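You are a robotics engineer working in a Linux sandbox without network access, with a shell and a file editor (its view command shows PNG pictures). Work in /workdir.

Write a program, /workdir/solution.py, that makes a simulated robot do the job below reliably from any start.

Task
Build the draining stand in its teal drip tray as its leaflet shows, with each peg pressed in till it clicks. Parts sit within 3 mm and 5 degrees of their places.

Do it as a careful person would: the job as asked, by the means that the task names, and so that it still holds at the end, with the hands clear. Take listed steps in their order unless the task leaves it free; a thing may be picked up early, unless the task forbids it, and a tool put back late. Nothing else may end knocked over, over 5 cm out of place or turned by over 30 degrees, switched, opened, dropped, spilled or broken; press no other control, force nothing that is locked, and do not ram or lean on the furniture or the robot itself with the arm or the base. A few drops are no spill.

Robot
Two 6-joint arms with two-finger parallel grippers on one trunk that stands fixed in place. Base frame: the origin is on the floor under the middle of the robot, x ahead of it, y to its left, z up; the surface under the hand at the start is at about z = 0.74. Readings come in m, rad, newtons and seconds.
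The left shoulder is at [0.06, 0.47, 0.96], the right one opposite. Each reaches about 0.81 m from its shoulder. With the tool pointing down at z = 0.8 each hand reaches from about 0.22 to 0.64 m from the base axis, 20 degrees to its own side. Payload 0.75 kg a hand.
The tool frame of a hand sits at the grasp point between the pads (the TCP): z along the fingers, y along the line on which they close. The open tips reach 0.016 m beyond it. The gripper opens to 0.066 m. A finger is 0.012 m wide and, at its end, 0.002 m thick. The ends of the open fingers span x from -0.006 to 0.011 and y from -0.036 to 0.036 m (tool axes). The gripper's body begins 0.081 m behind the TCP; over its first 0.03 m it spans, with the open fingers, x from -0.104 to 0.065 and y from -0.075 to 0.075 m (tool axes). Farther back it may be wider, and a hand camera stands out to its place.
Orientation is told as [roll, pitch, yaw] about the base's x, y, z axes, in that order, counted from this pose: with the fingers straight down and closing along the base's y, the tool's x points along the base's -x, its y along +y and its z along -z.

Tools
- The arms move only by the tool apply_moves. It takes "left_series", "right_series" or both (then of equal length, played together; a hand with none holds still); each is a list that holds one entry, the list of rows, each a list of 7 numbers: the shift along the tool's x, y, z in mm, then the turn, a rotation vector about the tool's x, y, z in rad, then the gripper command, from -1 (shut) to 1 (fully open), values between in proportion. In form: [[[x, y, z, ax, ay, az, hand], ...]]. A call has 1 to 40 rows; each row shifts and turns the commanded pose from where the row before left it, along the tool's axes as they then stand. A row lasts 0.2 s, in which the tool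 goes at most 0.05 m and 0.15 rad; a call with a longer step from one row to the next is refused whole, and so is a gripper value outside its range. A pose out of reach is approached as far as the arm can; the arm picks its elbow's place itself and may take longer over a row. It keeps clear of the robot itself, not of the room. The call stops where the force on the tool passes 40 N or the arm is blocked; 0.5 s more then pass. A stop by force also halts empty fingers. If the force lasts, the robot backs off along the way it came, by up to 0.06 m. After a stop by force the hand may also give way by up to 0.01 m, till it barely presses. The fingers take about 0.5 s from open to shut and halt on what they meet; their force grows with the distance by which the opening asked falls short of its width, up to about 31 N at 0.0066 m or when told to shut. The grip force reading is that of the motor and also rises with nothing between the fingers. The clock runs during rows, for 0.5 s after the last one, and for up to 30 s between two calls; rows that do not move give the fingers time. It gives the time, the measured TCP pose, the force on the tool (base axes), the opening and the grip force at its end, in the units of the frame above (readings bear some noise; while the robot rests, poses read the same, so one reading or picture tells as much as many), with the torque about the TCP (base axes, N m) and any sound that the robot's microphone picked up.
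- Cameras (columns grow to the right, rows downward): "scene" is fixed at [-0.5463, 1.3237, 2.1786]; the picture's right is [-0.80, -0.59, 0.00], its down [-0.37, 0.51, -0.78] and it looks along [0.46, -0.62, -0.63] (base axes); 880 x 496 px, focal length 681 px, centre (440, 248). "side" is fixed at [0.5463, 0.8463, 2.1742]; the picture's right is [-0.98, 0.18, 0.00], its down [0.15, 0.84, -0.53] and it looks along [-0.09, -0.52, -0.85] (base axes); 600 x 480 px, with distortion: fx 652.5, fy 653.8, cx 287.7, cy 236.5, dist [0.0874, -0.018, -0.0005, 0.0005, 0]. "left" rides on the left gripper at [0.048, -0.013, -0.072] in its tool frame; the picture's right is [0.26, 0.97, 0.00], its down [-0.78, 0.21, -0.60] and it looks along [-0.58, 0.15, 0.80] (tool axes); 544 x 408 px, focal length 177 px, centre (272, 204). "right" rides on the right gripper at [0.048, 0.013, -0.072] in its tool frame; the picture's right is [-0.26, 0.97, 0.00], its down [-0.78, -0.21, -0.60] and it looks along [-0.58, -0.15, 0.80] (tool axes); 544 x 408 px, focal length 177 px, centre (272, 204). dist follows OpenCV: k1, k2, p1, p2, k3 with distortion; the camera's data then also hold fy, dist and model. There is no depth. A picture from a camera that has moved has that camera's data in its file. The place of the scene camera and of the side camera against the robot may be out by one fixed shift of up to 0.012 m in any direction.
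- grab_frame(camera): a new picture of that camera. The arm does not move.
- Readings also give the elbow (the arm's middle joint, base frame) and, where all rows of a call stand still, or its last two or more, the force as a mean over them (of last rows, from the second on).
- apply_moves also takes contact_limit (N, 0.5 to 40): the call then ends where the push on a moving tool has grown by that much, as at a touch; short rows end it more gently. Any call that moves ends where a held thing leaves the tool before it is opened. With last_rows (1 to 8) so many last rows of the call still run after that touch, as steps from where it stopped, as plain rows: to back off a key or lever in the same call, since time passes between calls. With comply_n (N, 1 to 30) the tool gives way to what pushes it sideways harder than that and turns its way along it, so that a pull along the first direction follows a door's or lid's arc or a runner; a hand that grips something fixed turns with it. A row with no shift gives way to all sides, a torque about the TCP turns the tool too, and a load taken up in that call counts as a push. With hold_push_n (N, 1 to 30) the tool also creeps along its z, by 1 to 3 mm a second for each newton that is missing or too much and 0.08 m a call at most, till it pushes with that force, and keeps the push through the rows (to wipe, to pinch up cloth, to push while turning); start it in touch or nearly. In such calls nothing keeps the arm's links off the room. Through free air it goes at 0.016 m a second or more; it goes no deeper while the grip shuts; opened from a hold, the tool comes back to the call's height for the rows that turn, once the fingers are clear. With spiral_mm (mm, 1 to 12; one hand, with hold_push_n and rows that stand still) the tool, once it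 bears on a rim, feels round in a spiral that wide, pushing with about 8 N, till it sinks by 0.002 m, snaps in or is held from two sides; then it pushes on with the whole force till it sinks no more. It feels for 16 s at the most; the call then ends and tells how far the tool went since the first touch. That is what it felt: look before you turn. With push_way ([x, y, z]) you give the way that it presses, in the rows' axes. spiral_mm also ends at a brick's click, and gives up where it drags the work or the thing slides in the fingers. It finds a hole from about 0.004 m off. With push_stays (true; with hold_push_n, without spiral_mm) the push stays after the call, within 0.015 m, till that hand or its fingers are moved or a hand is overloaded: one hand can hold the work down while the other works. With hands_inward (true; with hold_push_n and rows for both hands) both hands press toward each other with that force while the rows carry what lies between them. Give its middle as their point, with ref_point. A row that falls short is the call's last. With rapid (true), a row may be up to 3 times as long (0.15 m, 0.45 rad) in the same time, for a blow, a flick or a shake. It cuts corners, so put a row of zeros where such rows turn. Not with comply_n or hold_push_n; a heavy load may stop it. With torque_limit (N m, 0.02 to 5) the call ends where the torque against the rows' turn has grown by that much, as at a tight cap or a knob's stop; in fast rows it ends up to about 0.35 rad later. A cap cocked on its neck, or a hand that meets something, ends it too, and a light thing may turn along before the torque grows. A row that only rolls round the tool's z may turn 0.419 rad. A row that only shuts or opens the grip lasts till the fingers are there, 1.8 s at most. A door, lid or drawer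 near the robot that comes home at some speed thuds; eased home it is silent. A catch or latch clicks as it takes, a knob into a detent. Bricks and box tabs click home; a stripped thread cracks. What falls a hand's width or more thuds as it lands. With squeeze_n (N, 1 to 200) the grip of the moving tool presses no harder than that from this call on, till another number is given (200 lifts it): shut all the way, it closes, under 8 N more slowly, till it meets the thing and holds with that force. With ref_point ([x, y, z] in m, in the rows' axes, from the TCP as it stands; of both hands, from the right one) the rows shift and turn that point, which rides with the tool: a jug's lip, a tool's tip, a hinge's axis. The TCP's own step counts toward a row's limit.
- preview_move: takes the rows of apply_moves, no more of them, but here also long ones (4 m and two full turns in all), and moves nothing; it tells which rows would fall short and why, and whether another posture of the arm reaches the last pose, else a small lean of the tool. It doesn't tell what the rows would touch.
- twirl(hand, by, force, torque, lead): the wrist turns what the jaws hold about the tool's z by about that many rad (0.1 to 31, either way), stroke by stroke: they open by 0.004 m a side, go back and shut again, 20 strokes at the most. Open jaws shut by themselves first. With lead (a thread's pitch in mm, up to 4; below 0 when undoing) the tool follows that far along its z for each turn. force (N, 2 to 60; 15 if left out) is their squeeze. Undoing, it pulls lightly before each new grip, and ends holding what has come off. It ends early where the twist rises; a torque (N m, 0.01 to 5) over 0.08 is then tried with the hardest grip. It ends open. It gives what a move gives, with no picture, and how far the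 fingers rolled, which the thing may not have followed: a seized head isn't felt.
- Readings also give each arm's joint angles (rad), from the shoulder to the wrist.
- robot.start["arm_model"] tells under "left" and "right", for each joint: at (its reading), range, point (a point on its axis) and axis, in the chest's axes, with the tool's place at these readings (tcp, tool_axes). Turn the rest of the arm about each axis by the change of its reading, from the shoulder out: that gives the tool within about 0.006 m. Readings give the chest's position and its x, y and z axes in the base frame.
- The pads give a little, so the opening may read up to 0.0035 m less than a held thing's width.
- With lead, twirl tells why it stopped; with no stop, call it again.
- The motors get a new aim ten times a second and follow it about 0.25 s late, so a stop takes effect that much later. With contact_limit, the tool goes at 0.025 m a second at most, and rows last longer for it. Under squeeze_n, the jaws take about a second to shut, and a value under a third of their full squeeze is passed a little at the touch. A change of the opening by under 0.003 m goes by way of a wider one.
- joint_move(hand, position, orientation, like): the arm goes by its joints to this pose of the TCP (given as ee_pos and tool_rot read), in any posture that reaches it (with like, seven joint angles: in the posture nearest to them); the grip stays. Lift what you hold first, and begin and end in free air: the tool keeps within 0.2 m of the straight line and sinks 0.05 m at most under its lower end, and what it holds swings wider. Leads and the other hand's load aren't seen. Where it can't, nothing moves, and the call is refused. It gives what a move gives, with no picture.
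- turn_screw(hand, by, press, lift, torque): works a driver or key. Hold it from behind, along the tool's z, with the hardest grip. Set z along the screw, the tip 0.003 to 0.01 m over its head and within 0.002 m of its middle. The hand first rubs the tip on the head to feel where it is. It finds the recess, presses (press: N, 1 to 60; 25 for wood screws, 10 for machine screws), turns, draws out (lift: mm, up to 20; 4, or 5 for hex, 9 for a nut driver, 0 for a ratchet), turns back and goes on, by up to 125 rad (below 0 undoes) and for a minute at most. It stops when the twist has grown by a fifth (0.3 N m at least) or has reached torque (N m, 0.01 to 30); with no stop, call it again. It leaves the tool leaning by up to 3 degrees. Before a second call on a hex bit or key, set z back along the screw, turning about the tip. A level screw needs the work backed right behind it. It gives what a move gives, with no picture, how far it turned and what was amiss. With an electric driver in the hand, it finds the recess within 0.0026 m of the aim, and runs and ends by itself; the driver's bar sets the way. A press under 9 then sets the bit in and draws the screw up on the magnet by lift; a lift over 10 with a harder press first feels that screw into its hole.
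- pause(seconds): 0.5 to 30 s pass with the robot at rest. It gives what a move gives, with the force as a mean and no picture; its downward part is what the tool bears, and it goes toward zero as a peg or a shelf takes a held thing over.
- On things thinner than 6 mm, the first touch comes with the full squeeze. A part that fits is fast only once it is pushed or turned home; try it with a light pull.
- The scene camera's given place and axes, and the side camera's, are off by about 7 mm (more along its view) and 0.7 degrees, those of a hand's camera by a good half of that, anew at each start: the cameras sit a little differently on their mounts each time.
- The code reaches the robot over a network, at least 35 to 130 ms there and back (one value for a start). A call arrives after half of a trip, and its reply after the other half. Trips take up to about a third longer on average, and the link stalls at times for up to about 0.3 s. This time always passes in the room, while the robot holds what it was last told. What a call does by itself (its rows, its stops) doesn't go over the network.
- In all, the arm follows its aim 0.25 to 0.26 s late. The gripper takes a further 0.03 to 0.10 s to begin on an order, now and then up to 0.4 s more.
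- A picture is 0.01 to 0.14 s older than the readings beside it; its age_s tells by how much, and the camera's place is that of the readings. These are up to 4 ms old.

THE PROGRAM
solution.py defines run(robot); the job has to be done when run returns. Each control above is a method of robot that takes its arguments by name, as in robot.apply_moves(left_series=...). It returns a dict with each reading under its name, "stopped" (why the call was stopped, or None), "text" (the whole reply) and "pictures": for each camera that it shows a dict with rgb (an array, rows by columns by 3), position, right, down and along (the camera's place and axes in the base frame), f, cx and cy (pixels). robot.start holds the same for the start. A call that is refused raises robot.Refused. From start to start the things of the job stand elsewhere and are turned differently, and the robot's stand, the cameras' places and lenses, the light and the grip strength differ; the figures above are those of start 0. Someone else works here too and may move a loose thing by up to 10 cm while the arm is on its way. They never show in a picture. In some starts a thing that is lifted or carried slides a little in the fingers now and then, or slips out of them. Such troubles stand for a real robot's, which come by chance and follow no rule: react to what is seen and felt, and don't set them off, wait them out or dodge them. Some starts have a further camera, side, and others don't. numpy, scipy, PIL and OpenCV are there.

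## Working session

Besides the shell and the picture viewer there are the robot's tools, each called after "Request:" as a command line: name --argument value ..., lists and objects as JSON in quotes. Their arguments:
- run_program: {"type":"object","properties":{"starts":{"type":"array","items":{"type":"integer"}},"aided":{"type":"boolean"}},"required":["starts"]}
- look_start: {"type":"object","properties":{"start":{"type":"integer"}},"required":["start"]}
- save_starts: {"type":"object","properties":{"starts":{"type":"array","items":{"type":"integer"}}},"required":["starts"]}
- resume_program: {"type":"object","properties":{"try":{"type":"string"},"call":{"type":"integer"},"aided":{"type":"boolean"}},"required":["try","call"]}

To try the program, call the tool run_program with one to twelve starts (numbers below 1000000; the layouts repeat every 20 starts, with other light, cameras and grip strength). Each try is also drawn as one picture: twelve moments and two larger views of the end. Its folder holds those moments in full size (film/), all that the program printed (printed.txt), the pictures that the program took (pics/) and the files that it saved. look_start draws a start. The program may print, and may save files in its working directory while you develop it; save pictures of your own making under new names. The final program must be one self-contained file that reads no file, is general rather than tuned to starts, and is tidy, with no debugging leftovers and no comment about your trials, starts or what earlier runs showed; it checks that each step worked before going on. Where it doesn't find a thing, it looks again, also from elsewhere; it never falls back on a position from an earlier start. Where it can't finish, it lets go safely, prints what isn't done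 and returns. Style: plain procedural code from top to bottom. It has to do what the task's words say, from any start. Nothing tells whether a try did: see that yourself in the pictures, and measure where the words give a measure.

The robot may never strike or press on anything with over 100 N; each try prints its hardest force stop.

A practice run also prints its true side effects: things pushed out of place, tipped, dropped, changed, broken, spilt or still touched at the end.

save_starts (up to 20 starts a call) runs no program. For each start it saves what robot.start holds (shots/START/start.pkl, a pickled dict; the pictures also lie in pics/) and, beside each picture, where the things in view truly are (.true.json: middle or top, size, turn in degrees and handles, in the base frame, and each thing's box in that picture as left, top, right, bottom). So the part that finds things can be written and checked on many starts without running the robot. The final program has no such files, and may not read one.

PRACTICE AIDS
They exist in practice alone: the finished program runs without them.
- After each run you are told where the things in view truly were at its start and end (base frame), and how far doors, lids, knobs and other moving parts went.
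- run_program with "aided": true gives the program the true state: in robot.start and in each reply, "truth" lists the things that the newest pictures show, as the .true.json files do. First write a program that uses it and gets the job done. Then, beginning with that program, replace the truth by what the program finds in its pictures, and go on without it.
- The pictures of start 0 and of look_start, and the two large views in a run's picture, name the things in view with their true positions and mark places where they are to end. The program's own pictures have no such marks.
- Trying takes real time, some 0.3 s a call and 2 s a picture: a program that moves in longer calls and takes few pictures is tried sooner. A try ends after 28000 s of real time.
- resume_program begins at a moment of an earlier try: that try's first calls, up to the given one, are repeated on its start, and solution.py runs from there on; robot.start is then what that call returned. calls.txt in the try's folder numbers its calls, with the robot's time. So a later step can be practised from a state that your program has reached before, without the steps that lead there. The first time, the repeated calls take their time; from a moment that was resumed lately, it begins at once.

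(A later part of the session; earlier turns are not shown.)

```bash
cd /workdir && cat src/p3_vision.py
```

```text
# ---------------------------------------------------------------- shapes

def segment(a, b, spacing=0.005):
    """Points along an edge, each with the edge's direction."""
    a, b = np.array(a, float), np.array(b, float)
    count = max(2, int(size(b - a) / spacing))
    along = (np.arange(count) + 1.0) / (count + 1.0)
    return np.c_[a + along[:, None] * (b - a), np.tile(unit(b - a), (count, 1))]


def arc(centre, radius, angles):
    c, s, zero = np.cos(angles), np.sin(angles), np.zeros(len(angles))
    return np.c_[centre + radius * np.c_[c, s, zero], -s, c, zero]


def bar_shape(length, height, notches, depth, notched, holes):
    """Edges and solid boxes of a bar: x along it, z up, origin in its middle."""
    top, floor, side = notched * height / 2, notched * (height / 2 - depth), WIDTH / 2
    cuts = [-length / 2] + [n + s * NOTCH / 2 for n in notches for s in (-1, 1)] + [length / 2]
    profile, boxes = [(-length / 2, -top)], [((-length / 2, -side, -top), (length / 2, side, floor))]
    for i, (a, b) in enumerate(zip(cuts, cuts[1:])):
        profile += [(a, floor if i % 2 else top), (b, floor if i % 2 else top)]
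        if i % 2 == 0:
            boxes.append(((a, -side, -top), (b, side, top)))
    profile.append((length / 2, -top))
    edges = []
    for (x0, z0), (x1, z1) in zip(profile, profile[1:] + profile[:1]):
        edges += [segment((x0, y, z0), (x1, y, z1)) for y in (-side, side)]
        edges.append(segment((x0, -side, z0), (x0, side, z0), 0.003))
    rims = [arc((x, 0, height / 2), HOLE_RADIUS, np.arange(12) * np.pi / 6) for x in holes]
    return dict(edges=np.vstack(edges), rims=np.vstack(rims) if rims else np.zeros((0, 6)),
                boxes=np.sort(np.array(boxes), axis=1))


def tray_shape():
    """The tray's outline, counter-clockwise, with the origin in the middle of its underside."""
    x, y = TRAY_SIZE[:2] / 2
    r = TRAY_CORNER
    edges = [segment((x, r - y, 0), (x, y - r, 0)), segment((x - r, y, 0), (r - x, y, 0)),
             segment((-x, y - r, 0), (-x, r - y, 0)), segment((r - x, -y, 0), (x - r, -y, 0))]
    boxes = [((-x, -y, 0), (x, y, TRAY_FLOOR))]
    for side in (-1, 1):
        boxes += [((side * x, -y, 0), (side * (x - 0.005), y, TRAY_SIZE[2])),
                  ((-x, side * y, 0), (x, side * (y - 0.005), TRAY_SIZE[2]))]
        boxes += [((pocket + side * 0.011, -0.09, 0), (pocket + side * 0.014, 0.09, FENCE_TOP)) for pocket in POCKETS]
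    boxes = np.sort(np.array(boxes), axis=1)
    return dict(edges=np.vstack(edges), boxes=boxes, solids=boxes)


def peg_shape(length):
    """A peg stands along z with the origin at its tip."""
    r = PEG_RADIUS * 0.9
    return dict(boxes=np.array([((-r, -r, TENON), (r, r, length)), ((-r / 2, -r / 2, 0), (r / 2, r / 2, TENON))]))


def with_bounds(shape):
    low, high = shape['boxes'][:, 0].min(0), shape['boxes'][:, 1].max(0)
    return {'solids': [(low, high)], **shape, 'bounds': (low, high), 'radius': size(high - low) / 2}


SHAPES = {kind: with_bounds(shape) for kind, shape in {
    'tray': tray_shape(),
    'leaflet': dict(boxes=np.array([((0, -0.215, -0.02), (0.15, 0.215, 0.305))])),
    'holder': dict(boxes=np.array([((-0.122, -0.048, 0), (0.122, 0.048, 0.028))])),
    'unseen back': dict(boxes=np.array([((0, -0.25, 0), (0.2, 0.3, 0.28))])),
    'unseen side': dict(boxes=np.array([((0.25, -0.5, 0), (0.7, -0.2, 0.15))])),
    **{kind: bar_shape(**sizes) for kind, sizes in BARS.items()},
    **{kind: peg_shape(length) for kind, length in PEGS.items()}}.items()}
PLAIN, TEAL_EDGE, DARK_TO_LIGHT = range(3)


def hidden(thing, eye, points, shrink=0.0):
    """Which points the thing's boxes hide from the eye."""
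    back = inverse(thing['pose'])
    start = carry(back, eye)
    rays = (carry(back, points) - start)[:, None]
    rays = np.where(np.abs(rays) < 1e-9, 1e-9, rays)
    boxes = SHAPES[thing['kind']]['boxes']
    a, b = (boxes[:, 0] + shrink - start) / rays, (boxes[:, 1] - shrink - start) / rays
    enter, leave = np.minimum(a, b).max(2), np.maximum(a, b).min(2)
    return ((enter < leave) & (enter < 1) & (leave > 0)).any(1)


def middle(thing):
    return carry(thing['pose'], np.mean(SHAPES[thing['kind']]['bounds'], 0))


def in_between(other, eye, thing):
    """Whether the other thing may hide some of the thing from the eye."""
    rays = [middle(each) - eye for each in (other, thing)]
    spans = [SHAPES[each['kind']]['radius'] / size(ray) for each, ray in zip((other, thing), rays)]
    return max(spans) > 0.7 or size(unit(rays[0]) - unit(rays[1])) < 1.2 * sum(spans)


def peg_outline(length, eye):
    """The flanks and rims of a peg that are seen from the eye, given in the peg's axes."""
    facing, edges = np.arctan2(eye[1], eye[0]), []
    for radius, low, high in ((PEG_RADIUS, TENON, length), (TENON_RADIUS, 0.004, TENON * (eye[2] < TENON) + 0.008 * (eye[2] >= TENON))):
        graze = np.arccos(min(radius / size(eye[:2]), 1))
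        for x, y, _ in arc((0, 0, 0), radius, facing + np.array([graze, -graze]))[:, :3]:
            edges.append(segment((x, y, low), (x, y, high)))
    round_about = facing + np.arange(-5.5, 6) * np.pi / 6
    edges.append(arc((0, 0, length), PEG_RADIUS, round_about if eye[2] > length + 0.01 else round_about[4:8]))
    edges.append(arc((0, 0, TENON), PEG_RADIUS, round_about[4:8]))
    return np.vstack(edges)


def tray_outline(eye):
    """The tray's silhouette and the upper edges of those sides of the fences that face a near eye."""
    rim = SHAPES['tray']['edges'].copy()
    outward = np.cross(rim[:, 3:], UP)
    distance = ((rim[:, :3] - eye) * outward).sum(1)
    wall = TRAY_WALL[((distance[:, None] + TRAY_WALL[:, 0]) / (eye[2] - TRAY_WALL[:, 1])).argmax(1)]
    rim[:, :3] += outward * wall[:, :1] + UP * wall[:, 1:]
    fences = [np.zeros((0, 6))]
    for pocket in POCKETS:
        for step in np.array([(1, 0, 0), (-1, 0, 0), (0, 1, 0), (0, -1, 0)]):
            ridge = (pocket, 0, FENCE_TOP) + step * POCKET_HALF
            aside = (eye - ridge) @ step
            facing = step * (1 if aside > 0.15 * eye[2] else -1)
            along = np.cross(facing, UP) * (POCKET_HALF - 0.004)
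            fences.append(segment(ridge + 0.0011 * facing - along, ridge + 0.0011 * facing + along))
    fences = np.vstack(fences)
    fences = fences[size(fences[:, :3] - eye) < 0.3]
    return np.vstack([rim, fences]), np.r_[np.full(len(rim), TEAL_EDGE), np.full(len(fences), DARK_TO_LIGHT)]


def outline(thing, eye):
    """The thing's edges as seen from the eye: points with directions in its own axes, and their sorts."""
    kind, shape = thing['kind'], SHAPES[thing['kind']]
    local = carry(inverse(thing['pose']), eye)
    if kind == 'tray':
        return tray_outline(local)
    if kind in PEGS:
        edges = peg_outline(PEGS[kind], local)
        edges = edges[edges[:, 2] > 0.02 * thing.get('sunk', 0)]
        return edges, np.full(len(edges), PLAIN)
    edges = np.vstack([shape['edges'], shape['rims']])
    sorts = np.r_[np.full(len(shape['edges']), PLAIN), np.full(len(shape['rims']), DARK_TO_LIGHT)]
    shown = ~hidden(thing, eye, carry(thing['pose'], edges[:, :3]), shrink=0.00005)
    return edges[shown], sorts[shown]


# ---------------------------------------------------------------- pictures

def finger_mask(arm):
    """Where the hand's own fingers may be in its camera's picture."""
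    mask = np.zeros(arm['lens']['shape'], np.uint8)
    for finger in np.split(hand_balls(arm['opening'])[:2 * len(FINGER), :3], 2):
        pixels = project(dict(arm['lens'], pose=eye_in_tool(arm)), finger)
        hull = cv2.convexHull(pixels[pixels[:, 0] > -5e3].astype(np.int32))
        cv2.polylines(cv2.fillConvexPoly(mask, hull, 1), [hull], True, 1, 24)
    mask[-24:] = 1
    return mask > 0


def make_view(picture, arm=None):
    """A picture made ready for measuring, with a mask of what the dark robot leaves free."""
    image = cv2.GaussianBlur(picture['rgb'].astype(np.float32), (0, 0), 0.7)
    image /= np.percentile(image.max(2), 85)
    red, green, blue = np.moveaxis(cv2.GaussianBlur(image, (0, 0), 1.0), 2, 0)
    bright = np.maximum(np.maximum(red, green), blue)
    view = dict(lens_of(picture), image=image, pose=camera_pose(picture))
    grey = np.minimum(np.minimum(red, green), blue) > 0.75 * bright
    dark = bright < (0.16 if arm is None else np.where(finger_mask(arm), np.where(grey, 0.55, 0.33), 0.16))
    dark = cv2.morphologyEx(dark.astype(np.uint8), cv2.MORPH_OPEN, np.ones((5, 5), np.uint8))
    _, patches, stats, _ = cv2.connectedComponentsWithStats(dark)
    robot = (dark > 0) & (stats[:, cv2.CC_STAT_AREA] > 600)[patches]
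    free = cv2.distanceTransform(np.pad(~robot, 1).astype(np.uint8), cv2.DIST_L2, 3)[1:-1, 1:-1]
    teal = ((np.minimum(green, 1.15 * blue) - red) / (green + red + 0.05) > 0.22).astype(np.float32)
    view.update(free=free, teal=teal)
    if arm is not None:
        view['arm'] = arm
        view['q'] = joints_for(arm, view['pose'] @ inverse(arm['mount']), NO_ERRORS)
        place_view(view)
    return view


def place_view(view):
    view['pose'] = tool_pose(view['arm'], view['q']) @ eye_in_tool(view['arm'])


def project(view, points):
    """Pixels of points; those behind the camera land outside the picture."""
    local = carry(inverse(view['pose']), points)
    depth = local[..., 2:]
    return np.where(depth > 0.01, local[..., :2] / np.maximum(depth, 0.01) * view['f'] + view['centre'], -1e4)


def sample(image, pixels):
    grid = np.ascontiguousarray(pixels, np.float32)
    grid = grid.reshape(len(grid), -1, 2)
    values = cv2.remap(image, grid, None, cv2.INTER_LINEAR, borderMode=cv2.BORDER_CONSTANT)
    return values.reshape(pixels.shape[:-1] + image.shape[2:])


# ---------------------------------------------------------------- fitting edges

def edge_pixels(thing, view, edges):
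    """Where edge points lie in the picture, and the edges' normals there."""
    pixels = project(view, carry(thing['pose'], edges[:, :3]))
    along = unit(project(view, carry(thing['pose'], edges[:, :3] + 1e-4 * edges[:, 3:])) - pixels)
    return pixels, along[:, ::-1] * (-1, 1)


def edge_marks(thing, view, others):
    """The edge points that this view should show clearly, and their sorts."""
    eye = view['pose'][:3, 3]
    edges, sorts = outline(thing, eye)
    points = carry(thing['pose'], edges[:, :3])
    pixels, normals = edge_pixels(thing, view, edges)
    keep = (sample(view['free'], pixels) > 4) & (size(points - eye) < 0.6)
    for other in others:
        if keep.any() and in_between(other, eye, thing):
            keep[keep] = ~hidden(other, eye, points[keep], shrink=-0.001)
    edges, sorts, pixels, normals = (a[keep] for a in (edges, sorts, pixels, normals))
    i, j = cKDTree(pixels).query_pairs(5.5, output_type='ndarray').T
    crowded = ((np.abs(((pixels[i] - pixels[j]) * normals[i]).sum(1)) < 2.5)
               & (size(np.cross(edges[i, :3] - edges[j, :3], edges[i, 3:])) > 0.003)
               & (np.abs((normals[i] * normals[j]).sum(1)) > 0.8))
    keep = ~np.isin(np.arange(len(edges)), np.r_[i[crowded], j[crowded]]) | (sorts != PLAIN)
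    return edges[keep], sorts[keep]


def find_edges(view, sorts, pixels, normals, reach):
    """For each mark, how far along its normal the picture's edge lies, and how sharp that edge is."""
    step = 0.5 if reach < 10 else 1.0
    offsets = np.arange(-reach - 2 * step, reach + 2.5 * step, step)
    line = pixels[:, None] + offsets[:, None] * normals[:, None]
    aside = 1.3 * normals[:, None, ::-1] * (-1, 1) * (sorts != DARK_TO_LIGHT)[:, None, None]
    colours = sum(sample(view['image'], line + k * aside) for k in (-1, 0, 1)) / 3
    slope = (colours[:, 2:] - colours[:, :-2]) / (2 * step)
    sharp = np.linalg.norm(slope, axis=2) / np.sqrt(3)
    sharp[sorts == TEAL_EDGE] = (slope @ (1, -0.5, -0.5))[sorts == TEAL_EDGE]
    sharp[sorts == DARK_TO_LIGHT] = slope.mean(2)[sorts == DARK_TO_LIGHT]
    before, middle, after = sharp[:, :-2], sharp[:, 1:-1], sharp[:, 2:]
    offsets = offsets[2:-2]
    peaks = (middle >= before) & (middle > after) & (sample(view['free'], line[:, 2:-2]) > 3)
    rim = sorts == TEAL_EDGE
    if rim.any():
        inside = sample(view['teal'], line[rim, 2:-2] - 2.5 * normals[rim, None])
        beyond = sample(view['image'], line[rim, 2:-2] + 2.5 * normals[rim, None])
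        peaks[rim] &= (inside > 0.5) & (beyond[..., 0] > 0.35) & (beyond[..., 0] > 1.1 * beyond[..., 1])
    merit = np.where(peaks, np.sqrt(np.maximum(middle, 0)), 0) * np.exp(-0.5 * (offsets / reach) ** 2)
    best = np.arange(len(pixels)), merit.argmax(1)
    bend = np.minimum(before[best] + after[best] - 2 * middle[best], -1e-9)
    found = offsets[best[1]] + step * np.clip(0.5 * (before[best] - after[best]) / bend, -1, 1)
    return found, np.where(peaks[best], middle[best], 0)


def spread_about(frame, spread):
    """A spread of shifts and turns about a frame in a thing, as a matrix in the thing's own axes."""
    matrix = np.kron(np.eye(2), frame[:3, :3])
    matrix[:3, 3:] = np.cross(frame[:3, 3], frame[:3, :3].T).T
    return matrix * spread


def measure_edges(thing, view, others, reach, frame):
    """For each mark: how a step of the frame moves it across its edge, how far off it is, and its weight."""
    edges, sorts = edge_marks(thing, view, others)
    if len(edges) == 0:
        return np.zeros((0, 8))
    pixels, normals = edge_pixels(thing, view, edges)
    found, sharp = find_edges(view, sorts, pixels, normals, reach)
    points, relative = carry(inverse(frame) @ thing['pose'], edges[:, :3]), inverse(view['pose']) @ frame
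    local = carry(relative, points)
    pull = np.c_[normals, -(normals * local[:, :2]).sum(1) / local[:, 2]] * view['f'] / local[:, 2:] @ relative[:3, :3]
    weights = np.clip((sharp - np.where(sorts == TEAL_EDGE, 0.02, 0.006)) / 0.025, 0, 1)
    weights *= (sorts != DARK_TO_LIGHT) | (reach < 8)
    return np.c_[pull, np.cross(points, pull), found, weights]


def fit(thing, views, spread, reaches=(5, 3, 2, 2), others=(), riders=()):
    """Moves a copy of the thing, and of the riders with it, till the edges meet the pictures'. spread is how far
    it may be off. The copy also tells the share of edges met, their number and the pose's information."""
    prior, group = thing['pose'], [thing, *riders]
    others = [other for other in others if not any(other is member for member in group)]
    spread = np.diag(spread) if np.ndim(spread) == 1 else spread
    stiffness = np.linalg.inv(spread @ spread.T)
    thing = dict(thing, met=0.0, marks=0, information=np.zeros((6, 6)))
    for reach in reaches:
        copies = [dict(member, pose=thing['pose'] @ inverse(prior) @ member['pose']) for member in group]
        marks = [measure_edges(copy, view, others + copies[:i] + copies[i + 1:], reach, thing['pose'])
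                 for view in views for i, copy in enumerate(copies)]
        marks = np.vstack([np.zeros((0, 8)), *marks])
        if len(marks) == 0:
            return dict(thing, met=0.0, marks=0)
        rows, misses, weights = marks[:, :6], marks[:, 6], marks[:, 7]
        scale = 4.0 * min(1.0, 40 * np.sqrt(len(views)) / max(weights.sum(), 1.0))
        drift, step = difference(prior, thing['pose']), np.zeros(6)
        for width in np.geomspace(reach, max(0.5, reach / 6), 5):
            trust = scale * weights / (1 + ((misses - rows @ step) / width) ** 2) ** 2
            information = rows.T @ (rows * trust[:, None])
            step = np.linalg.solve(information + stiffness, rows.T @ (trust * misses) - stiffness @ drift)
        left = misses - rows @ step
        thing.update(pose=moved(thing['pose'], step), information=information, marks=len(left),
                     met=float(np.mean((np.abs(left) < 0.9) * np.minimum(2 * weights, 1))))
    return thing
```

```bash
cd /workdir && cat src/p4_finding.py src/p5_parts.py src/p6_looking.py
```

```text
# ---------------------------------------------------------------- the tray and the arms' errors

def plan_pixels(view, corner, size, cell, height):
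    """Pixels of the cells of a level grid; its rows run along y and its columns along x."""
    x, y = np.meshgrid(corner[0] + cell * np.arange(size[0]), corner[1] + cell * np.arange(size[1]))
    return project(view, np.dstack([x, y, np.full(x.shape, height)]))


def spot_tray(views):
    """The tray, roughly, as the rectangle that best covers what is teal on the table; or None."""
    corner, size, cell = np.array([0.05, -0.55]), (200, 275), 0.004
    votes = np.zeros(size[::-1], np.float32)
    for view in views:
        pixels = plan_pixels(view, corner, size, cell, TABLE + 0.009)
        red, green, _ = np.moveaxis(sample(view['image'], pixels), 2, 0)
        bare = (red > 0.3) & (red > 0.75 * green)
        votes += (sample(view['teal'], pixels) - 0.7 * bare) * (sample(view['free'], pixels) > 2)
    x, y = np.meshgrid(*[cell * np.arange(-46, 47)] * 2)
    best = (0.0, None)
    for yaw in np.radians(np.arange(-90, 90, 2)):
        u, v = x * np.cos(yaw) + y * np.sin(yaw), y * np.cos(yaw) - x * np.sin(yaw)
        cover = (np.abs(u) < TRAY_SIZE[0] / 2) & (np.abs(v) < TRAY_SIZE[1] / 2)
        score = cv2.filter2D(votes, -1, (cover / cover.sum()).astype(np.float32), borderType=cv2.BORDER_CONSTANT)
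        _, top, _, at = cv2.minMaxLoc(score)
        if top > best[0]:
            best = (top, flat_pose(*(corner + cell * np.array(at)), TABLE, yaw))
    return dict(kind='tray', pose=best[1]) if best[0] > 0.1 else None


def sight_tray(view, guess):
    """The tray's pose before one camera, whatever the arm's errors, with a matrix that whitens its error."""
    loose = (0.04, 0.04, 0.02, 0.08, 0.08, 0.15)
    reaches = (25, 16, 10, 6, 3, 2, 2)
    found = fit(guess, [view], loose, reaches)
    if found['met'] < 0.6:
        spotted = spot_tray([view])
        if spotted is not None:
            found = max(found, fit(spotted, [view], loose, reaches), key=lambda tray: tray['met'])
    if found['met'] < 0.4 or found['marks'] < 50:
        return None
    if found['pose'][:2, 0] @ guess['pose'][:2, 0] < 0:
        half_turn = np.diag([-1.0, -1, 1, -1, -1, 1])
        found.update(pose=found['pose'] @ pose(turn=spin(2, np.pi)),
                     information=half_turn @ found['information'] @ half_turn)
    spread = np.linalg.inv(found['information'] + np.diag(np.array(loose) ** -2.0))
    spread += np.diag(np.array([0.0004] * 3 + [0.0012] * 3) ** 2)
    return dict(view=view, relative=inverse(view['pose']) @ found['pose'], pose=found['pose'],
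                whiten=np.linalg.inv(np.linalg.cholesky(spread)))


ERROR_SPREAD = np.array([0.003] * 3 + [0.01, 0.01, 0.03] + [0.02, 0.02, 0.07, 0.05, 0.07]
                        + [0.006] * 3 + [0.005] * 3)


def error_effect(arm, q, errors, point):
    """The camera's pose, and how each of the arm's errors shifts and turns what it sees at a point."""
    tool, axes, pivots = chain(arm, q, errors)
    eye = tool @ eye_in_tool(arm, errors)
    turns = np.vstack([np.zeros((3, 3)), np.eye(3), axes[1:], np.zeros((3, 3)), eye[:3, :3].T])
    pivots = np.vstack([np.tile(arm['shoulder'], (6, 1)), pivots[1:], np.tile(eye[:3, 3], (6, 1))])
    shifts = np.cross(turns, point - pivots)
    shifts[:3], shifts[11:14] = np.eye(3), eye[:3, :3].T
    return eye, np.c_[shifts, turns].T


def solve_errors(sightings, moved_at):
    """Both arms' errors from their sightings of the tray, which may have been moved before one of them."""
    errors = np.zeros((2, 17))
    trays = np.array([(*s['pose'][:2, 3], heading(s['pose'])) for s in (sightings[0], sightings[-1])])
    stiffness = np.r_[np.tile(ERROR_SPREAD, 2), np.full(6, 10.0)] ** -2.0
    for width in (100, 30, 10, 5, 3, 3, 3):
        normal, pull, misses = np.diag(stiffness), -stiffness * np.r_[errors.ravel(), np.zeros(6)], []
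        for i, sighting in enumerate(sightings):
            view, side, spell = sighting['view'], HANDS.index(sighting['view']['arm']['hand']), int(i >= moved_at)
            tray = flat_pose(*trays[spell, :2], TABLE, trays[spell, 2])
            eye, effect = error_effect(view['arm'], view['q'], errors[side], tray[:3, 3])
            rows = np.zeros((6, 40))
            rows[:, 17 * side:17 * side + 17] = effect
            rows[:, 34 + 3 * spell:37 + 3 * spell] = -np.eye(6)[:, (0, 1, 5)]
            rows = sighting['whiten'] @ np.kron(np.eye(2), tray[:3, :3].T) @ rows
            miss = sighting['whiten'] @ difference(eye @ sighting['relative'], tray)
            misses.append(np.linalg.norm(miss))
            weight = 1 / (1 + (misses[-1] / width) ** 2)
            normal, pull = normal + weight * rows.T @ rows, pull + weight * rows.T @ miss
        step = np.linalg.solve(normal, pull)
        errors, trays = errors + step[:34].reshape(2, 17), trays + step[34:].reshape(2, 3)
    misses = np.array(misses)
    return dict(errors=errors, tray=flat_pose(*trays[1, :2], TABLE, trays[1, 2]), misses=misses, moved_at=moved_at,
                cost=9 * np.log1p((misses / 3) ** 2).sum() + ((errors / ERROR_SPREAD) ** 2).sum())



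# ---------------------------------------------------------------- finding parts

CELL = 0.002
PLAN = np.mgrid[0.12:0.86:CELL, -0.56:0.66:CELL].T
HALF_TURN = np.radians(np.arange(0, 180, 2))
LYING = (0.012, 0.008, 0.008, 0.2, 0.08, 0.05)
STANDING = (0.006, 0.006, 0.003, 0.01, 0.01, 0.001)


def plan_view(views, height, layer=lambda view: view['image']):
    """A layer of the pictures as seen from above at one height, blended."""
    points = np.dstack([PLAN, np.full(PLAN.shape[:2], height)]).astype(np.float32)
    total, weights = 0, 0
    for view in views:
        pixels, rays = project(view, points), view['pose'][:3, 3].astype(np.float32) - points
        weight = (sample(view['free'], pixels) > 2) * rays[..., 2] ** 2 * 0.01 / (rays ** 2).sum(2) ** 2.5
        total, weights = total + np.atleast_3d(sample(layer(view), pixels)) * weight[..., None], weights + weight
    return (total / (weights[..., None] + 1e-3)).astype(np.float32)


def search_plan(image, yaws, rate):
    """For each cell, the best rating over all headings, and that heading. rate is handed a function
    that gives the image's means over a box at (u, v) of some length and width, in the turned axes."""
    rows, columns = image.shape[:2]
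    best, best_yaw = np.full((rows, columns), -np.inf), np.zeros((rows, columns))
    for yaw in yaws:
        c, s = abs(np.cos(yaw)), abs(np.sin(yaw))
        extent = (int(columns * c + rows * s), int(columns * s + rows * c))
        warp = cv2.getRotationMatrix2D((columns / 2, rows / 2), np.degrees(yaw), 1)
        warp[:, 2] += (np.array(extent) - (columns, rows)) / 2
        turned = cv2.warpAffine(image, warp, extent, borderMode=cv2.BORDER_REPLICATE)

        def mean(u, v, length, width):
            box = tuple(2 * int(side / CELL / 2) + 1 for side in (length, width))
            return np.roll(cv2.blur(turned, box), (-round(v / CELL), -round(u / CELL)), (0, 1))

        rating = cv2.warpAffine(rate(mean), warp, (columns, rows), flags=cv2.INTER_LINEAR | cv2.WARP_INVERSE_MAP)
        best_yaw[rating > best] = yaw
        best = np.maximum(best, rating)
    return best, best_yaw


def peaks(rating, yaws, least, length, width, count):
    """The best cells as (rating, x, y, heading), each ruling out a strip around itself."""
    rating, found = rating.copy(), []
    while len(found) < count and rating.max() > least:
        cell = np.unravel_index(rating.argmax(), rating.shape)
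        found.append((rating[cell], *PLAN[cell], yaws[cell]))
        local = np.abs((PLAN - PLAN[cell]) @ spin(2, yaws[cell])[:2, :2])
        rating[(local[..., 0] < length / 2) & (local[..., 1] < width / 2)] = -np.inf
    return found


def find_leaflet(views):
    """The leaflet, by the line where its white foot meets the table; or None."""
    image = plan_view(views, TABLE + 0.002)
    white = np.clip(4 * (image.min(2) / (image.max(2) + 0.15) - 0.42), 0, 1) * (image.min(2) > 0.35)

    def rate(mean):
        beside = mean(0.012, 0.235, 0.014, 0.03) + mean(0.012, -0.235, 0.014, 0.03)
        return mean(0.009, 0, 0.012, 0.41) - mean(-0.009, 0, 0.012, 0.41) - 0.15 * beside

    rating, yaws = search_plan(white.astype(np.float32), np.radians(np.arange(-50, 51)), rate)
    rating[(PLAN[..., 0] < 0.4) | (np.abs(PLAN[..., 1]) > 0.4)] = 0
    for rated, x, y, yaw in peaks(rating, yaws, 0.35, 1, 1, 1):
        return dict(kind='leaflet', pose=flat_pose(x, y, TABLE, yaw) @ pose(turn=spin(1, 0.46)), met=rated)
    return None


def best_views(thing, views, count):
    points = carry(thing['pose'], np.linspace(*SHAPES[thing['kind']]['bounds'], 7))
    worth = [np.mean((sample(view['free'], project(view, points)) > 4) / size(points - view['pose'][:3, 3]) ** 2)
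             for view in views]
    return [views[i] for i in np.argsort(worth)[::-1][:count] if worth[i] > 0]


def overlaps(thing, others):
    points = carry(thing['pose'], load_balls(thing['kind'], np.eye(4))[:, :3])
    return any((box_gaps(other, points) < 0.001).sum() > 3 for other in others if other['kind'] != 'tray')


def choose(guesses, wanted, others, least):
    """The guesses that fit best, of the kinds wanted and not where something else is."""
    wanted, chosen = list(wanted), []
    for guess in sorted(guesses, key=lambda guess: (0.5 - guess['met']) * SHAPES[guess['kind']]['radius']):
        if guess['met'] > least and not overlaps(guess, others + chosen) and guess['kind'] in wanted:
            wanted.remove(guess['kind'])
            chosen.append(guess)
    return chosen


def find_standing_pegs(views, wanted, others):
    """Pegs in the holder show as spots that no picture sees blue."""
    def blue(view):
        return (view['image'][..., 2] > 0.95 * view['image'][..., 0]).astype(np.float32) * (1 - view['teal'])

    share = (plan_view(views, PEG_FOOT + 0.022, blue) + plan_view(views, PEG_FOOT + 0.032, blue))[..., 0] / 2
    around = np.min([np.roll(cv2.blur(share, (5, 5)), shift, (0, 1))
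                     for shift in ((9, 0), (-9, 0), (0, 9), (0, -9))], 0)
    rating = 0.5 * around + 0.5 * cv2.blur(share, (19, 19)) - 2.5 * cv2.blur(share, (3, 3))
    guesses = []
    for _, x, y, _ in peaks(rating, np.zeros(rating.shape), 0.1, 0.04, 0.04, 14):
        for kind in PEGS:
            guess = dict(kind=kind, pose=pose((x, y, PEG_FOOT)), sunk=True)
            guesses.append(fit(guess, best_views(guess, views, 10), STANDING, (4, 2, 2), others))
    return choose(guesses, wanted, others, 0.5)


def spread_of(thing, spread):
    """A spread given along and across a part's length, put in the order of its own axes."""
    return np.array(spread)[[2, 1, 0, 5, 4, 3]] if thing['kind'] in PEGS else np.array(spread)


def resting_poses(kind, x, y, top, yaw):
    """The ways in which a part may lie with the middle of its upper side there."""
    if kind in PEGS:
        return [flat_pose(x, y, top - PEG_RADIUS, yaw + turn) @ pose(turn=spin(1, np.pi / 2))
                @ pose((0, 0, -(PEGS[kind] + TENON) / 2)) for turn in (0, np.pi)]
    return [flat_pose(x, y, top - (WIDTH if roll % 2 else BARS[kind]['height']) / 2, yaw)
            @ pose(turn=spin(0, roll * np.pi / 2)) for roll in range(4)]


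def find_lying(views, wanted, others):
    """Parts that lie about show from above as bright strips with darker borders."""
    lengths = {kind: PEGS[kind] - TENON if kind in PEGS else BARS[kind]['length'] for kind in wanted}
    tops = (0.020, 0.027, 0.035) if all(kind in BARS for kind in wanted) else (0.012, 0.020, 0.028, 0.036, 0.05)
    images = np.array([plan_view(views, TABLE + top) for top in tops])
    wooden = np.array([cv2.blur(image[..., 0] - 1.15 * image[..., 2], (3, 3)) > 0.05 for image in images])
    guesses = []
    for length in sorted(set(lengths.values()), reverse=True):
        kinds = [kind for kind in lengths if lengths[kind] == length]
        width, border = (0.008, 0.010) if kinds[0] in PEGS else (0.016, 0.016)

        def rate(mean):
            halves = [(u, mean(u, 0, length / 2 - 0.004, width)) for u in (-length / 4, length / 4)]
            sides = sum(np.tanh(5 * (inside - mean(u, v, length / 2, 0.004)))
                        for u, inside in halves for v in (-border, border))
            ends = sum(np.tanh(5 * (mean(u - 0.006 * np.sign(u), 0, 0.004, width)
                                    - mean(u + 0.006 * np.sign(u), 0, 0.004, width))) for u in (-length / 2, length / 2))
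            return (sides + 0.7 * ends) / 5.4

        ratings, yaws = np.swapaxes([search_plan(np.log(image[..., 0] + 0.05), HALF_TURN, rate)
                                     for image in images], 0, 1)
        ratings *= wooden
        level = ratings.argmax(0)
        tried = 0
        for rated, x, y, yaw in peaks(ratings.max(0), np.take_along_axis(yaws, level[None], 0)[0], 0.3, 1.2 * length, 0.03, 30):
            top = TABLE + tops[level.flat[size(PLAN - (x, y)).argmin()]]
            ways = [dict(kind=kind, pose=T) for kind in kinds for T in resting_poses(kind, x, y, top, yaw)]
            if tried < 8 and not overlaps(ways[0], others + [guess for guess in guesses if guess['met'] > 0.8]):
                near = best_views(ways[0], views, 6)
                guesses += [fit(way, near, spread_of(way, LYING), (6, 4, 2, 2), others) for way in ways]
                tried += 1
    return choose(guesses, wanted, others, 0.6)


# ---------------------------------------------------------------- looking around

def look(arm):
    picture = WORLD['robot'].grab_frame(camera=arm['hand'])['pictures'][arm['hand']]
    return make_view(picture, arm)


def viewpoints(arm, points, lowest, count=400):
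    """Clear postures with the hand somewhere over the points."""
    chance, tries = WORLD['chance'], 30 * count
    places = chance.uniform([*(points.min(0)[:2] - 0.12), lowest], [*(points.max(0)[:2] + 0.12), lowest + 0.16], (tries, 3))
    turns = rotation(chance.normal(0, (0.35, 0.35, 0), (tries, 3))) @ spin(2, chance.uniform(-np.pi, np.pi, tries))
    q = joints_for(arm, pose(places, turns @ DOWN))
    q = q[(room(q) > 0.08) & (np.abs(q[:, 3]) < 1.4) & (places[:, 0] > 0.17) & (np.abs(places[:, 1] - 0.05) < 0.52)]
    return q[:2 * count][clearance(arm, q[:2 * count]) > 0.035][:count]


def sight_quality(arm, q, points):
    """How well the hand's camera sees each point from each posture: near, steep and past the fingers."""
    eyes = tool_pose(arm, q) @ eye_in_tool(arm)
    free = cv2.erode(np.pad(~finger_mask(arm), 1).astype(np.float32), np.ones((15, 15)))[1:-1, 1:-1]
    rays = eyes[:, None, :3, 3] - points
    shown = sample(free, project(dict(arm['lens'], pose=eyes), points))
    return shown * np.maximum(unit(rays)[..., 2], 0) * (0.22 / np.maximum(size(rays), 0.19)) ** 2


def visit(arm, postures):
    """Takes a picture from each of the postures that can be reached, nearest first."""
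    postures = list(postures)
    while postures:
        goal = postures.pop(int(np.argmin([size((q - arm['q']) * (2, 2, 1, 1, 1, 0.7)) for q in postures])))
        if find_route(arm, goal) is not None:
            travel(arm, goal)
            yield look(arm)


def survey(arm, points, count, lowest=0.86):
    """Pictures that together show the points well."""
    q = viewpoints(arm, points, lowest)
    if len(q) == 0:
        return []
    quality, seen, chosen = sight_quality(arm, q, points), np.zeros(len(points)), []
    for _ in range(min(count, len(q))):
        gain = -np.exp(-(seen + quality)).sum(1)
        gain[chosen] = -np.inf
        chosen.append(int(gain.argmax()))
        seen += quality[chosen[-1]]
    return list(visit(arm, q[chosen]))


def table_points(x, y):
    grid = np.mgrid[x[0]:x[1]:0.03, y[0]:y[1]:0.03].reshape(2, -1).T
    return np.c_[grid, np.full(len(grid), TABLE + 0.02)]


def park(arm):
    """Takes the hand up and to its own side."""
    side = np.sign(arm['shoulder'][1])
    goal = joints_for(arm, pose((0.29, 0.44 * side, 1.02), DOWN))
    if np.abs(goal - arm['q']).max() > 0.1:
        travel(arm, goal)


def telling_postures(arm, tray, count):
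    """Postures from which sightings of the tray tell most about the arm's errors."""
    rim = carry(tray['pose'], SHAPES['tray']['edges'][::6, :3])
    q = viewpoints(arm, rim, 0.87, 1500)
    quality = sight_quality(arm, q, rim)
    worth = quality.mean(1) * (quality > 0).mean(1) ** 3
    best = np.argsort(-worth)[:len(q) // 4]
    effects = np.array([error_effect(arm, each, arm['errors'], tray['pose'][:3, 3])[1] for each in q[best]])
    effects = np.concatenate([effects, np.tile(-np.eye(6)[:, (0, 1, 5)], (len(best), 1, 1))], 2)
    effects *= np.sqrt(worth[best, None, None]) / np.array([0.0005] * 3 + [0.002] * 3)[:, None]
    gains, known, chosen = np.swapaxes(effects, 1, 2) @ effects, np.diag(np.r_[ERROR_SPREAD, 1, 1, 1] ** -2.0), []
    for _ in range(count):
        merit = np.linalg.slogdet(known + gains)[1]
        merit[chosen] = -np.inf
        chosen.append(int(merit.argmax()))
        known = known + gains[chosen[-1]]
    return q[best[chosen]]


def calibrate(tray):
    """Measures both arms' errors on the tray and returns the pictures taken since it last moved."""
    sightings = []
    for arm in ARMS.values():
        park(partner(arm))
        for count in (5, 7, 5, 5):
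            for view in visit(arm, telling_postures(arm, tray, count)):
                sighting = sight_tray(view, tray)
                sightings += [sighting] if sighting else []
            if not sightings:
                continue
            result = solve_errors(sightings, 0)
            if (result['misses'] > 6).sum() > 1:
                result = min((solve_errors(sightings, at) for at in range(len(sightings))), key=lambda r: r['cost'])
            tray['pose'] = result['tray']
            for each, errors in zip(ARMS.values(), result['errors']):
                each['errors'] = errors
            if sum(s['view']['arm'] is arm and miss < 6 for s, miss in zip(sightings, result['misses'])) >= 10:
                break
        else:
            raise Trouble('the %s arm could not measure itself on the tray' % arm['hand'])
    views = [sighting['view'] for sighting in sightings[result['moved_at']:]]
    for view in views:
        place_view(view)
    note('calibration', result['moved_at'], result['misses'], result['errors'] * 1000, tray['pose'][:2, 3] * 1000, np.degrees(heading(tray['pose'])))
    return views
```

```bash
cd /workdir && cat src/p7_grips.py src/p8_handling.py src/p9_job.py src/p9z_tmp.py
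```

```text
# ---------------------------------------------------------------- choosing grips

PAD = np.array([0.0025, 0, 0.008])
SPARE = 0.012
RISE = 0.05
GRIP = np.dtype([('pose', float, (4, 4)), ('width', float), ('cost', float)])


def tip_reach(lean):
    """How far the fingertips reach below the middle of the pads when the hand leans."""
    return 0.008 * np.cos(lean) + 0.0065 * abs(np.sin(lean))


def bar_grips(length, height, notches, holes, **_):
    offsets = np.arange(-0.08, 0.081, 0.02) if holes else (-0.081, -0.031, 0.031, 0.081)
    for face in range(4):
        half, width = (WIDTH / 2, height) if face % 2 else (height / 2, WIDTH)
        tips = 0.020 if holes and face % 2 == 0 else 0.016
        for offset in offsets:
            for lean in np.radians(np.arange(-40, 41, 10)):
                at_pads = pose((offset, 0, half - tips + tip_reach(lean)), spin(1, lean) @ DOWN)
                yield pose(turn=spin(0, face * np.pi / 2)) @ at_pads, width, (offset / 0.09) ** 2 + (lean / 0.9) ** 2


def peg_grips(length):
    for depth in np.arange(0.012, length - TENON - 0.008, 0.012):
        for lean in np.radians([0, 10, 20, 30, 45, 60, 90, -10, -20, -30, -45, -60, -90]):
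            aside = np.sign(lean) * (tip_reach(np.pi / 2 - abs(lean)) - 0.0045) * (abs(lean) > 0.7)
            at_pads = pose((aside, 0, length - depth), spin(1, lean) @ DOWN)
            yield at_pads, 2 * PEG_RADIUS, ((depth - 0.030) / 0.04) ** 2 + (lean / 0.8) ** 2


def all_grips(kind):
    """The ways to hold a part: the tool's pose in the part's axes, the width gripped and a cost."""
    grips = np.array(list(bar_grips(**BARS[kind]) if kind in BARS else peg_grips(PEGS[kind])), GRIP)
    grips['pose'] = grips['pose'] @ pose(-PAD)
    gaps = box_gaps(dict(kind=kind, pose=np.eye(4)), carry(grips['pose'], PALM[:, :3])) - PALM[:, 3]
    return grips[gaps.min(1) > 0.006]


GRIPS = {kind: all_grips(kind) for kind in (*BARS, *PEGS)}


def like_turns(kind, count=24):
    """The turns that leave a part looking the same."""
    return pose(turn=spin(2, np.linspace(0, 2 * np.pi, count if kind in PEGS else 2, endpoint=False)))


def rate_rest(arm, thing, grips, others):
    """For each grip on a thing at rest, the cost and the tool's pose, in the best of the like turns."""
    tools = thing['pose'] @ like_turns(thing['kind'])[:, None] @ grips['pose']
    q = joints_for(arm, tools)
    ease = np.minimum(room(q), room(joints_for(arm, shifted(tools, RISE * UP))) + 0.03)
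    gaps = np.zeros(ease.shape)
    for width in set(grips['width']):
        test = (ease > 0.02) & (grips['width'] == width) & (tools[..., 2, 2] < -0.4)
        if test.any():
            gaps[test] = np.min([room_gaps(shifted(tools[test], rise * UP), hand_balls(width + SPARE), others)
                                 for rise in (0, RISE / 3, RISE)], 0)
    costs = grips['cost'] + np.exp(-np.abs(ease) / 0.1) + 0.1 * q[..., 3] ** 2 + 2 * np.exp(-np.abs(gaps) / 0.003)
    costs += np.exp((0.6 - q[..., 2]) / 0.25)
    costs[gaps < 0.0005] = np.inf
    best = costs.argmin(0), np.arange(len(grips))
    return costs[best], tools[best]


def meeting_poses(kind):
    """Poses of a part in the free air between the two shoulders."""
    chance = np.random.default_rng(0)
    middles = chance.uniform((0.30, -0.08, 0.92), (0.44, 0.08, 1.0), (4000, 3))
    turns = Rotation.from_quat(chance.normal(size=(4000, 4))).as_matrix()
    poses = pose(middles, turns) @ pose(-np.mean(SHAPES[kind]['bounds'], 0))
    poses = poses[np.abs(turns[:, 2, 0]) < (0.4 if kind in BARS else 1)][:1200]
    return poses[room_gaps(poses, load_balls(kind, np.eye(4)), WORLD['things']) >= AMPLE]


def rate_handover(giver, kind, given, taken):
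    """For each pair of grips, the cost of a handover, the part's pose for it and the taker's grip on it."""
    meetings = meeting_poses(kind)
    taken = (like_turns(kind, 4)[:, None] @ taken['pose']).reshape(-1, 4, 4), len(taken)
    eases = []
    for arm, grips in ((giver, given['pose']), (partner(giver), taken[0])):
        tools = meetings @ grips[:, None]
        q = joints_for(arm, tools)
        ease = np.minimum(np.minimum(room(q), 0.35), 0.5 * (-0.3 - tools[..., 2, 2])) - 0.04 * q[..., 3] ** 2
        eases.append(ease.astype(np.float32))
    balls = hand_balls(0.034, FINGER_BALLS)
    centres = carry(taken[0], balls[:, :3])
    costs, where = [], []
    for grip, ease in zip(given['pose'], eases[0]):
        both = np.minimum(ease, eases[1])
        gaps = ball_gaps(centres, balls[:, 3], carry(grip, balls[:, :3]), balls[:, 3])
        cost = 1 + np.exp(-np.abs(both.max(1)) / 0.1) + 2 * np.exp(-np.abs(gaps) / 0.015)
        costs.append(np.where((both.max(1) > 0.05) & (gaps > 0.008), cost, np.inf))
        where.append(both.argmax(1))
    costs, where = np.array(costs), np.array(where)
    best = costs.reshape(len(given), -1, taken[1]).argmin(1) * taken[1] + np.arange(taken[1])
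    return np.take_along_axis(costs, best, 1), meetings[np.take_along_axis(where, best, 1)], taken[0][best]


def cheapest(costs, count):
    order = np.argsort(costs)[:count]
    return order[np.isfinite(costs[order])]


def rate_onward(arm, part, grips, target, handovers):
    """For each grip, the least cost of bringing the part to the target, and the handover to begin with, if any."""
    costs = rate_rest(arm, dict(part, pose=target), grips, things_but(part))[0]
    firsts = [None] * len(grips)
    if handovers and len(grips):
        next_grips = GRIPS[part['kind']]
        onward = rate_onward(partner(arm), part, next_grips, target, handovers - 1)[0]
        best = cheapest(onward, 40)
        if len(best):
            ways, meetings, taken = rate_handover(arm, part['kind'], grips, next_grips[best])
            ways += onward[best]
            for i, j in enumerate(ways.argmin(1)):
                if ways[i, j] < costs[i]:
                    costs[i], firsts[i] = ways[i, j], (meetings[i, j], taken[i, j], next_grips['width'][best[j]])
    return costs, firsts


def plan_pick(parts, targets):
    """The cheapest pick, as cost, part, target's number, arm, the tool's pose and the width gripped; or None."""
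    for handovers in range(3):
        plans = []
        for part in parts:
            grips = GRIPS[part['kind']]
            for arm in ARMS.values():
                costs, tools = rate_rest(arm, part, grips, things_but(part))
                best = cheapest(costs, 40)
                for number, target in targets.items() if len(best) else ():
                    total = costs[best] + rate_onward(arm, part, grips[best], target, handovers)[0]
                    i = best[total.argmin()]
                    plans.append((total.min(), part, number, arm, tools[i], grips['width'][i]))
        plan = min(plans, key=lambda plan: plan[0], default=(np.inf,))
        if plan[0] < (2.0, np.inf, np.inf)[handovers]:
            return plan
    return None


# ---------------------------------------------------------------- watching parts

IN_HAND = (0.002, 0.0007, 0.002, 0.004, 0.03, 0.006)
SLIDES = np.vstack([np.zeros(6)] + [side * np.diag((0.004, 0, 0.004, 0, 0.07, 0))[::2] for side in (1, -1)])
ON_TABLE = (0.006, 0.006, 0.002, 0.004, 0.004, 0.03)


def placed():
    return [thing for thing in WORLD['things'] if 'seat' in thing]


def set_tray(T):
    WORLD['tray']['pose'] = flat_pose(*T[:2, 3], TABLE, heading(T))
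    for part in placed():
        part['pose'] = WORLD['tray']['pose'] @ part['seat']


def see_stand(view):
    """The tray's pose as this picture shows it together with the bars in it."""
    bars = [part for part in placed() if part['kind'] in BARS]
    found = fit(WORLD['tray'], [view], ON_TABLE, (6, 4, 2, 2), WORLD['things'], bars)
    note('stand', round(found['met'], 2), found['marks'], difference(WORLD['tray']['pose'], found['pose']) * 1000)
    if found['met'] < 0.45 or found['marks'] < 12:
        raise Trouble('the tray is not where it was')
    set_tray(found['pose'])
    return found['pose']


def see_part(part, view):
    """Measures anew where a part rests."""
    spread = STANDING if part.get('sunk') else spread_about(pose(inverse(part['pose'])[:3] @ np.r_[middle(part), 1]),
                                                            spread_of(part, (0.005, 0.005, 0.002, 0.004, 0.006, 0.02)))
    found = fit(part, [view], spread, (6, 4, 2, 2), WORLD['things'])
    note('part', round(found['met'], 2), found['marks'], difference(part['pose'], found['pose']) * 1000)
    if found['met'] < 0.5 or found['marks'] < 6:
        raise Trouble('the %s is not where it was' % part['kind'])
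    part['pose'] = found['pose']


def see_load(arm, view):
    """Measures how the held part sits in the fingers, where it may have slid or swung."""
    load, tool = arm['load'], tool_pose(arm, view['q'])
    pads = tool @ pose(PAD)
    fits = []
    for step in SLIDES:
        guess = dict(load, pose=moved(pads, step) @ pose(-PAD) @ arm['hold'])
        spread = spread_about(inverse(guess['pose']) @ pads, IN_HAND)
        fits.append(fit(guess, [view], spread, (4, 2, 2), things_but(load)))
    found = max(fits, key=lambda each: each['met'] + 0.04 * (each is fits[0]))
    hold = inverse(tool) @ found['pose']
    note('load', [round(f['met'], 2) for f in fits], found['marks'], difference(arm['hold'], hold) * 1000)
    if found['met'] < 0.4:
        raise Trouble('the %s is not seen in the hand' % load['kind'])
    arm['hold'], load['pose'] = hold, found['pose']


# ---------------------------------------------------------------- picking and handing over

def squared(part, hold):
    """The hold once the pads have drawn the part to their middle and lie flat on it."""
    if part['kind'] in PEGS:
        across = unit(np.cross(hold[:3, 2], np.cross((0, 1, 0), hold[:3, 2])))
    else:
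        across = max(hold[:3, :3].T, key=lambda axis: abs(axis[1]))
    hold = pose(PAD, rotation(np.cross(across, (0, np.sign(across[1]), 0)))) @ pose(-PAD) @ hold
    return shifted(hold, (0, -hold[1, 3], 0))


def close_on(arm, part, width):
    set_grip(arm, 0)
    note('closed', arm['opening'] * 1000, 'of', width * 1000)
    if not width - 0.006 < arm['opening'] < width + 0.003:
        set_grip(arm, width + SPARE)
        raise Trouble('the fingers missed the ' + part['kind'])
    arm.update(load=part, hold=squared(part, inverse(tool_pose(arm)) @ part['pose']), width=width)


def let_go(arm):
    arm['load'] = None
    set_grip(arm, arm['width'] + 0.008)


def close_in(arm, part, grip, way, distances):
    """Brings the open fingers round a part in stages, looking at it before each."""
    for distance in distances:
        see_part(part, look(arm))
        goal = shifted(part['pose'] @ grip, distance * way)
        glide(arm, goal)
        note('miss', difference(goal, tool_pose(arm)) * 1000)


def pick(arm, part, tool, width):
    grip = inverse(part['pose']) @ tool
    park(partner(arm))
    set_grip(arm, width + SPARE)
    travel(arm, joints_for(arm, shifted(tool, RISE * UP)))
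    close_in(arm, part, grip, UP, (0.026, 0))
    see_part(part, look(arm))
    close_on(arm, part, width)
    part.pop('sunk', None)
    glide(arm, shifted(tool_pose(arm), RISE * UP))
    see_load(arm, look(arm))


def hand_over(giver, meeting, grip, width):
    taker, part = partner(giver), giver['load']
    set_grip(taker, width + SPARE)
    travel(giver, joints_for(giver, meeting @ inverse(giver['hold'])))
    see_load(giver, look(giver))
    back = -(part['pose'] @ grip)[:3, 2]
    travel(taker, joints_for(taker, shifted(part['pose'] @ grip, RISE * back)))
    close_in(taker, part, grip, back, (0.026, 0))
    see_part(part, look(taker))
    giver['hold'] = inverse(tool_pose(giver)) @ part['pose']
    close_on(taker, part, width)
    let_go(giver)
    glide(giver, moved(tool_pose(giver), (0, 0, -RISE, 0, 0, 0)))
    park(giver)
    see_load(taker, look(taker))


def bring(arm, target):
    """Carries the held part to a place over the target, by way of the other hand if need be."""
    part = arm['load']
    for handovers in (1, 2, 1, 0):
        grip = np.array([(inverse(arm['hold']), arm['width'], 0)], GRIP)
        costs, firsts = rate_onward(arm, part, grip, target, handovers)
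        if np.isfinite(costs[0]) and firsts[0]:
            hand_over(arm, *firsts[0])
            arm = partner(arm)
        elif np.isfinite(costs[0]):
            tool = rate_rest(arm, dict(part, pose=target), grip, things_but(part))[1][0]
            travel(arm, joints_for(arm, shifted(tool, RISE * UP)))
            return arm
    raise Trouble('the %s cannot be brought to its place' % part['kind'])


# ---------------------------------------------------------------- the job

RAIL_MIDDLE = TRAY_FLOOR + 0.026
SLOTS = ([('bearer', flat_pose(x, 0, TRAY_FLOOR + 0.014, np.pi / 2)) for x in POCKETS]
         + [(kind, pose((0, y, RAIL_MIDDLE))) for kind, y in zip(('plate rail', 'plate rail', 'cup rail'), LANES)]
         + [(peg, pose((x, LANES[lane], RAIL_MIDDLE + 0.013 - TENON)))
            for peg, rail, lane in (('long peg', 'cup rail', 2), ('short peg', 'plate rail', 1), ('short peg', 'plate rail', 0))
            for x in BARS[rail]['holes'][::-1]])


def get_ready(robot):
    WORLD.update(robot=robot, chance=np.random.default_rng(1), things=[])
    ARMS.update({hand: new_arm(robot.start, hand) for hand in HANDS})
    tray = spot_tray([make_view(picture) for picture in robot.start['pictures'].values()])
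    far = corners(tray)[:, 0].max()
    WORLD.update(tray=tray, things=[tray, dict(kind='unseen back', pose=pose((far + 0.04, 0, TABLE), spin(1, 0.3))),
                                    dict(kind='unseen side', pose=pose((0, 0, TABLE)))])
    views = calibrate(tray)
    if tray['pose'][:3, 1] @ (tray['pose'][:3, 3] - ARMS['right']['shoulder']) < 0:
        tray['pose'] = tray['pose'] @ pose(turn=spin(2, np.pi))
    views += survey(ARMS['right'], table_points((0.24, 0.68), (-0.48, -0.05)), 6, 0.9)
    park(ARMS['right'])
    views += survey(ARMS['left'], table_points((0.22, 0.70), (-0.1, 0.58)), 10)
    leaflet = find_leaflet(views)
    pegs = find_standing_pegs(views, [kind for kind, _ in SLOTS if kind in PEGS], [])
    bars = find_lying(views, [kind for kind, _ in SLOTS if kind in BARS], [leaflet])
    feet = np.array([peg['pose'][:2, 3] for peg in pegs])
    along = np.linalg.svd(feet - feet.mean(0))[2][0]
    holder = dict(kind='holder', pose=flat_pose(*feet.mean(0), TABLE, np.arctan2(along[1], along[0])))
    WORLD['things'] = [tray, leaflet, holder, *bars, *pegs]


def nearest_like(part, target):
    ways = target @ like_turns(part['kind'], 360)
    return ways[np.argmax(np.einsum('kij,ij->k', ways[:, :3, :3], part['pose'][:3, :3]))]


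ENTRY = {'bearer': 0.008, 'plate rail': 0.015, 'cup rail': 0.015, 'long peg': TENON, 'short peg': TENON}


def place(arm, number):
    part, seat = arm['load'], SLOTS[number][1]
    for rise in (0.012, None):
        view = look(arm)
        see_load(arm, view)
        target = nearest_like(part, see_stand(view) @ seat)
        note('OFF', difference(target, part['pose']) * 1000)
        if rise:
            glide(arm, shifted(target, (rise + ENTRY[part['kind']]) * UP) @ inverse(arm['hold']))
    for n in range(5):
        height = lower(arm, target, arm['hold'], (0.002, 0.002, 0.012 * (part['kind'] in BARS)))
        note('  HEIGHT', difference(target, part['pose']) * 1000, 'F', arm['force'])
        if height < 0.002: break
        glide(arm, shifted(target, (height + 0.007) * UP) @ inverse(arm['hold']))
    else: raise Trouble('no')
    if part['kind'] in PEGS:
        base = arm['q'].copy()
        for F in (3, 6, 9, 12):
            r = push(arm, base, arm['hold'][:3, 3], F)
            note(F, difference(target, part['pose']) * 1000, 'F', arm['force'], extra(r))
        push(arm, base, arm['hold'][:3, 3], 0)
    let_go(arm)
    part.update(seat=inverse(WORLD['tray']['pose']) @ target, slot=number, pose=target)
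    if part['kind'] in PEGS:
        part['sunk'] = True
        tips = pose((0.0025, 0, 0.016))
        top = pose(carry(target, (0, 0, PEGS[part['kind']])), tool_pose(arm)[:3, :3])
        note('lean', top[2, 2])
        glide(arm, shifted(top, 0.012 * UP) @ inverse(tips))
        set_grip(arm, 0.005)
        glide(arm, shifted(top, 0.004 * UP) @ inverse(tips))
        note('top', lower(arm, top, tips, (0, 0, 0)) * 1000)
        base = arm['q'].copy()
        for F in (5, 10, 15, 20, 25, 30):
            r = push(arm, base, tips[:3, 3], F)
            note(F, difference(top, tool_pose(arm) @ tips) * 1000, 'F', arm['force'], extra(r))
        push(arm, base, tips[:3, 3], 0)
    glide(arm, shifted(tool_pose(arm), RISE * UP))
    view = look(arm)
    see_stand(view)
    see_part(part, view)


def extra(r):
    return [l for l in r['text'].split('\n') if not l.startswith(('left', 'right', 'chest', 'time_s'))]


def step():
    free = [n for n in range(len(SLOTS)) if n not in [p['slot'] for p in placed()]]
    kind = SLOTS[free[0]][0]
    targets = {n: WORLD['tray']['pose'] @ SLOTS[n][1] for n in (free if kind in BARS else free[:1]) if SLOTS[n][0] == kind}
    cost, part, number, arm, tool, width = plan_pick([t for t in WORLD['things'] if t['kind'] == kind and 'seat' not in t], targets)
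    note('PLAN', kind, number, arm['hand'], cost)
    pick(arm, part, tool, width)
    arm = bring(arm, targets[number])
    place(arm, number)
```

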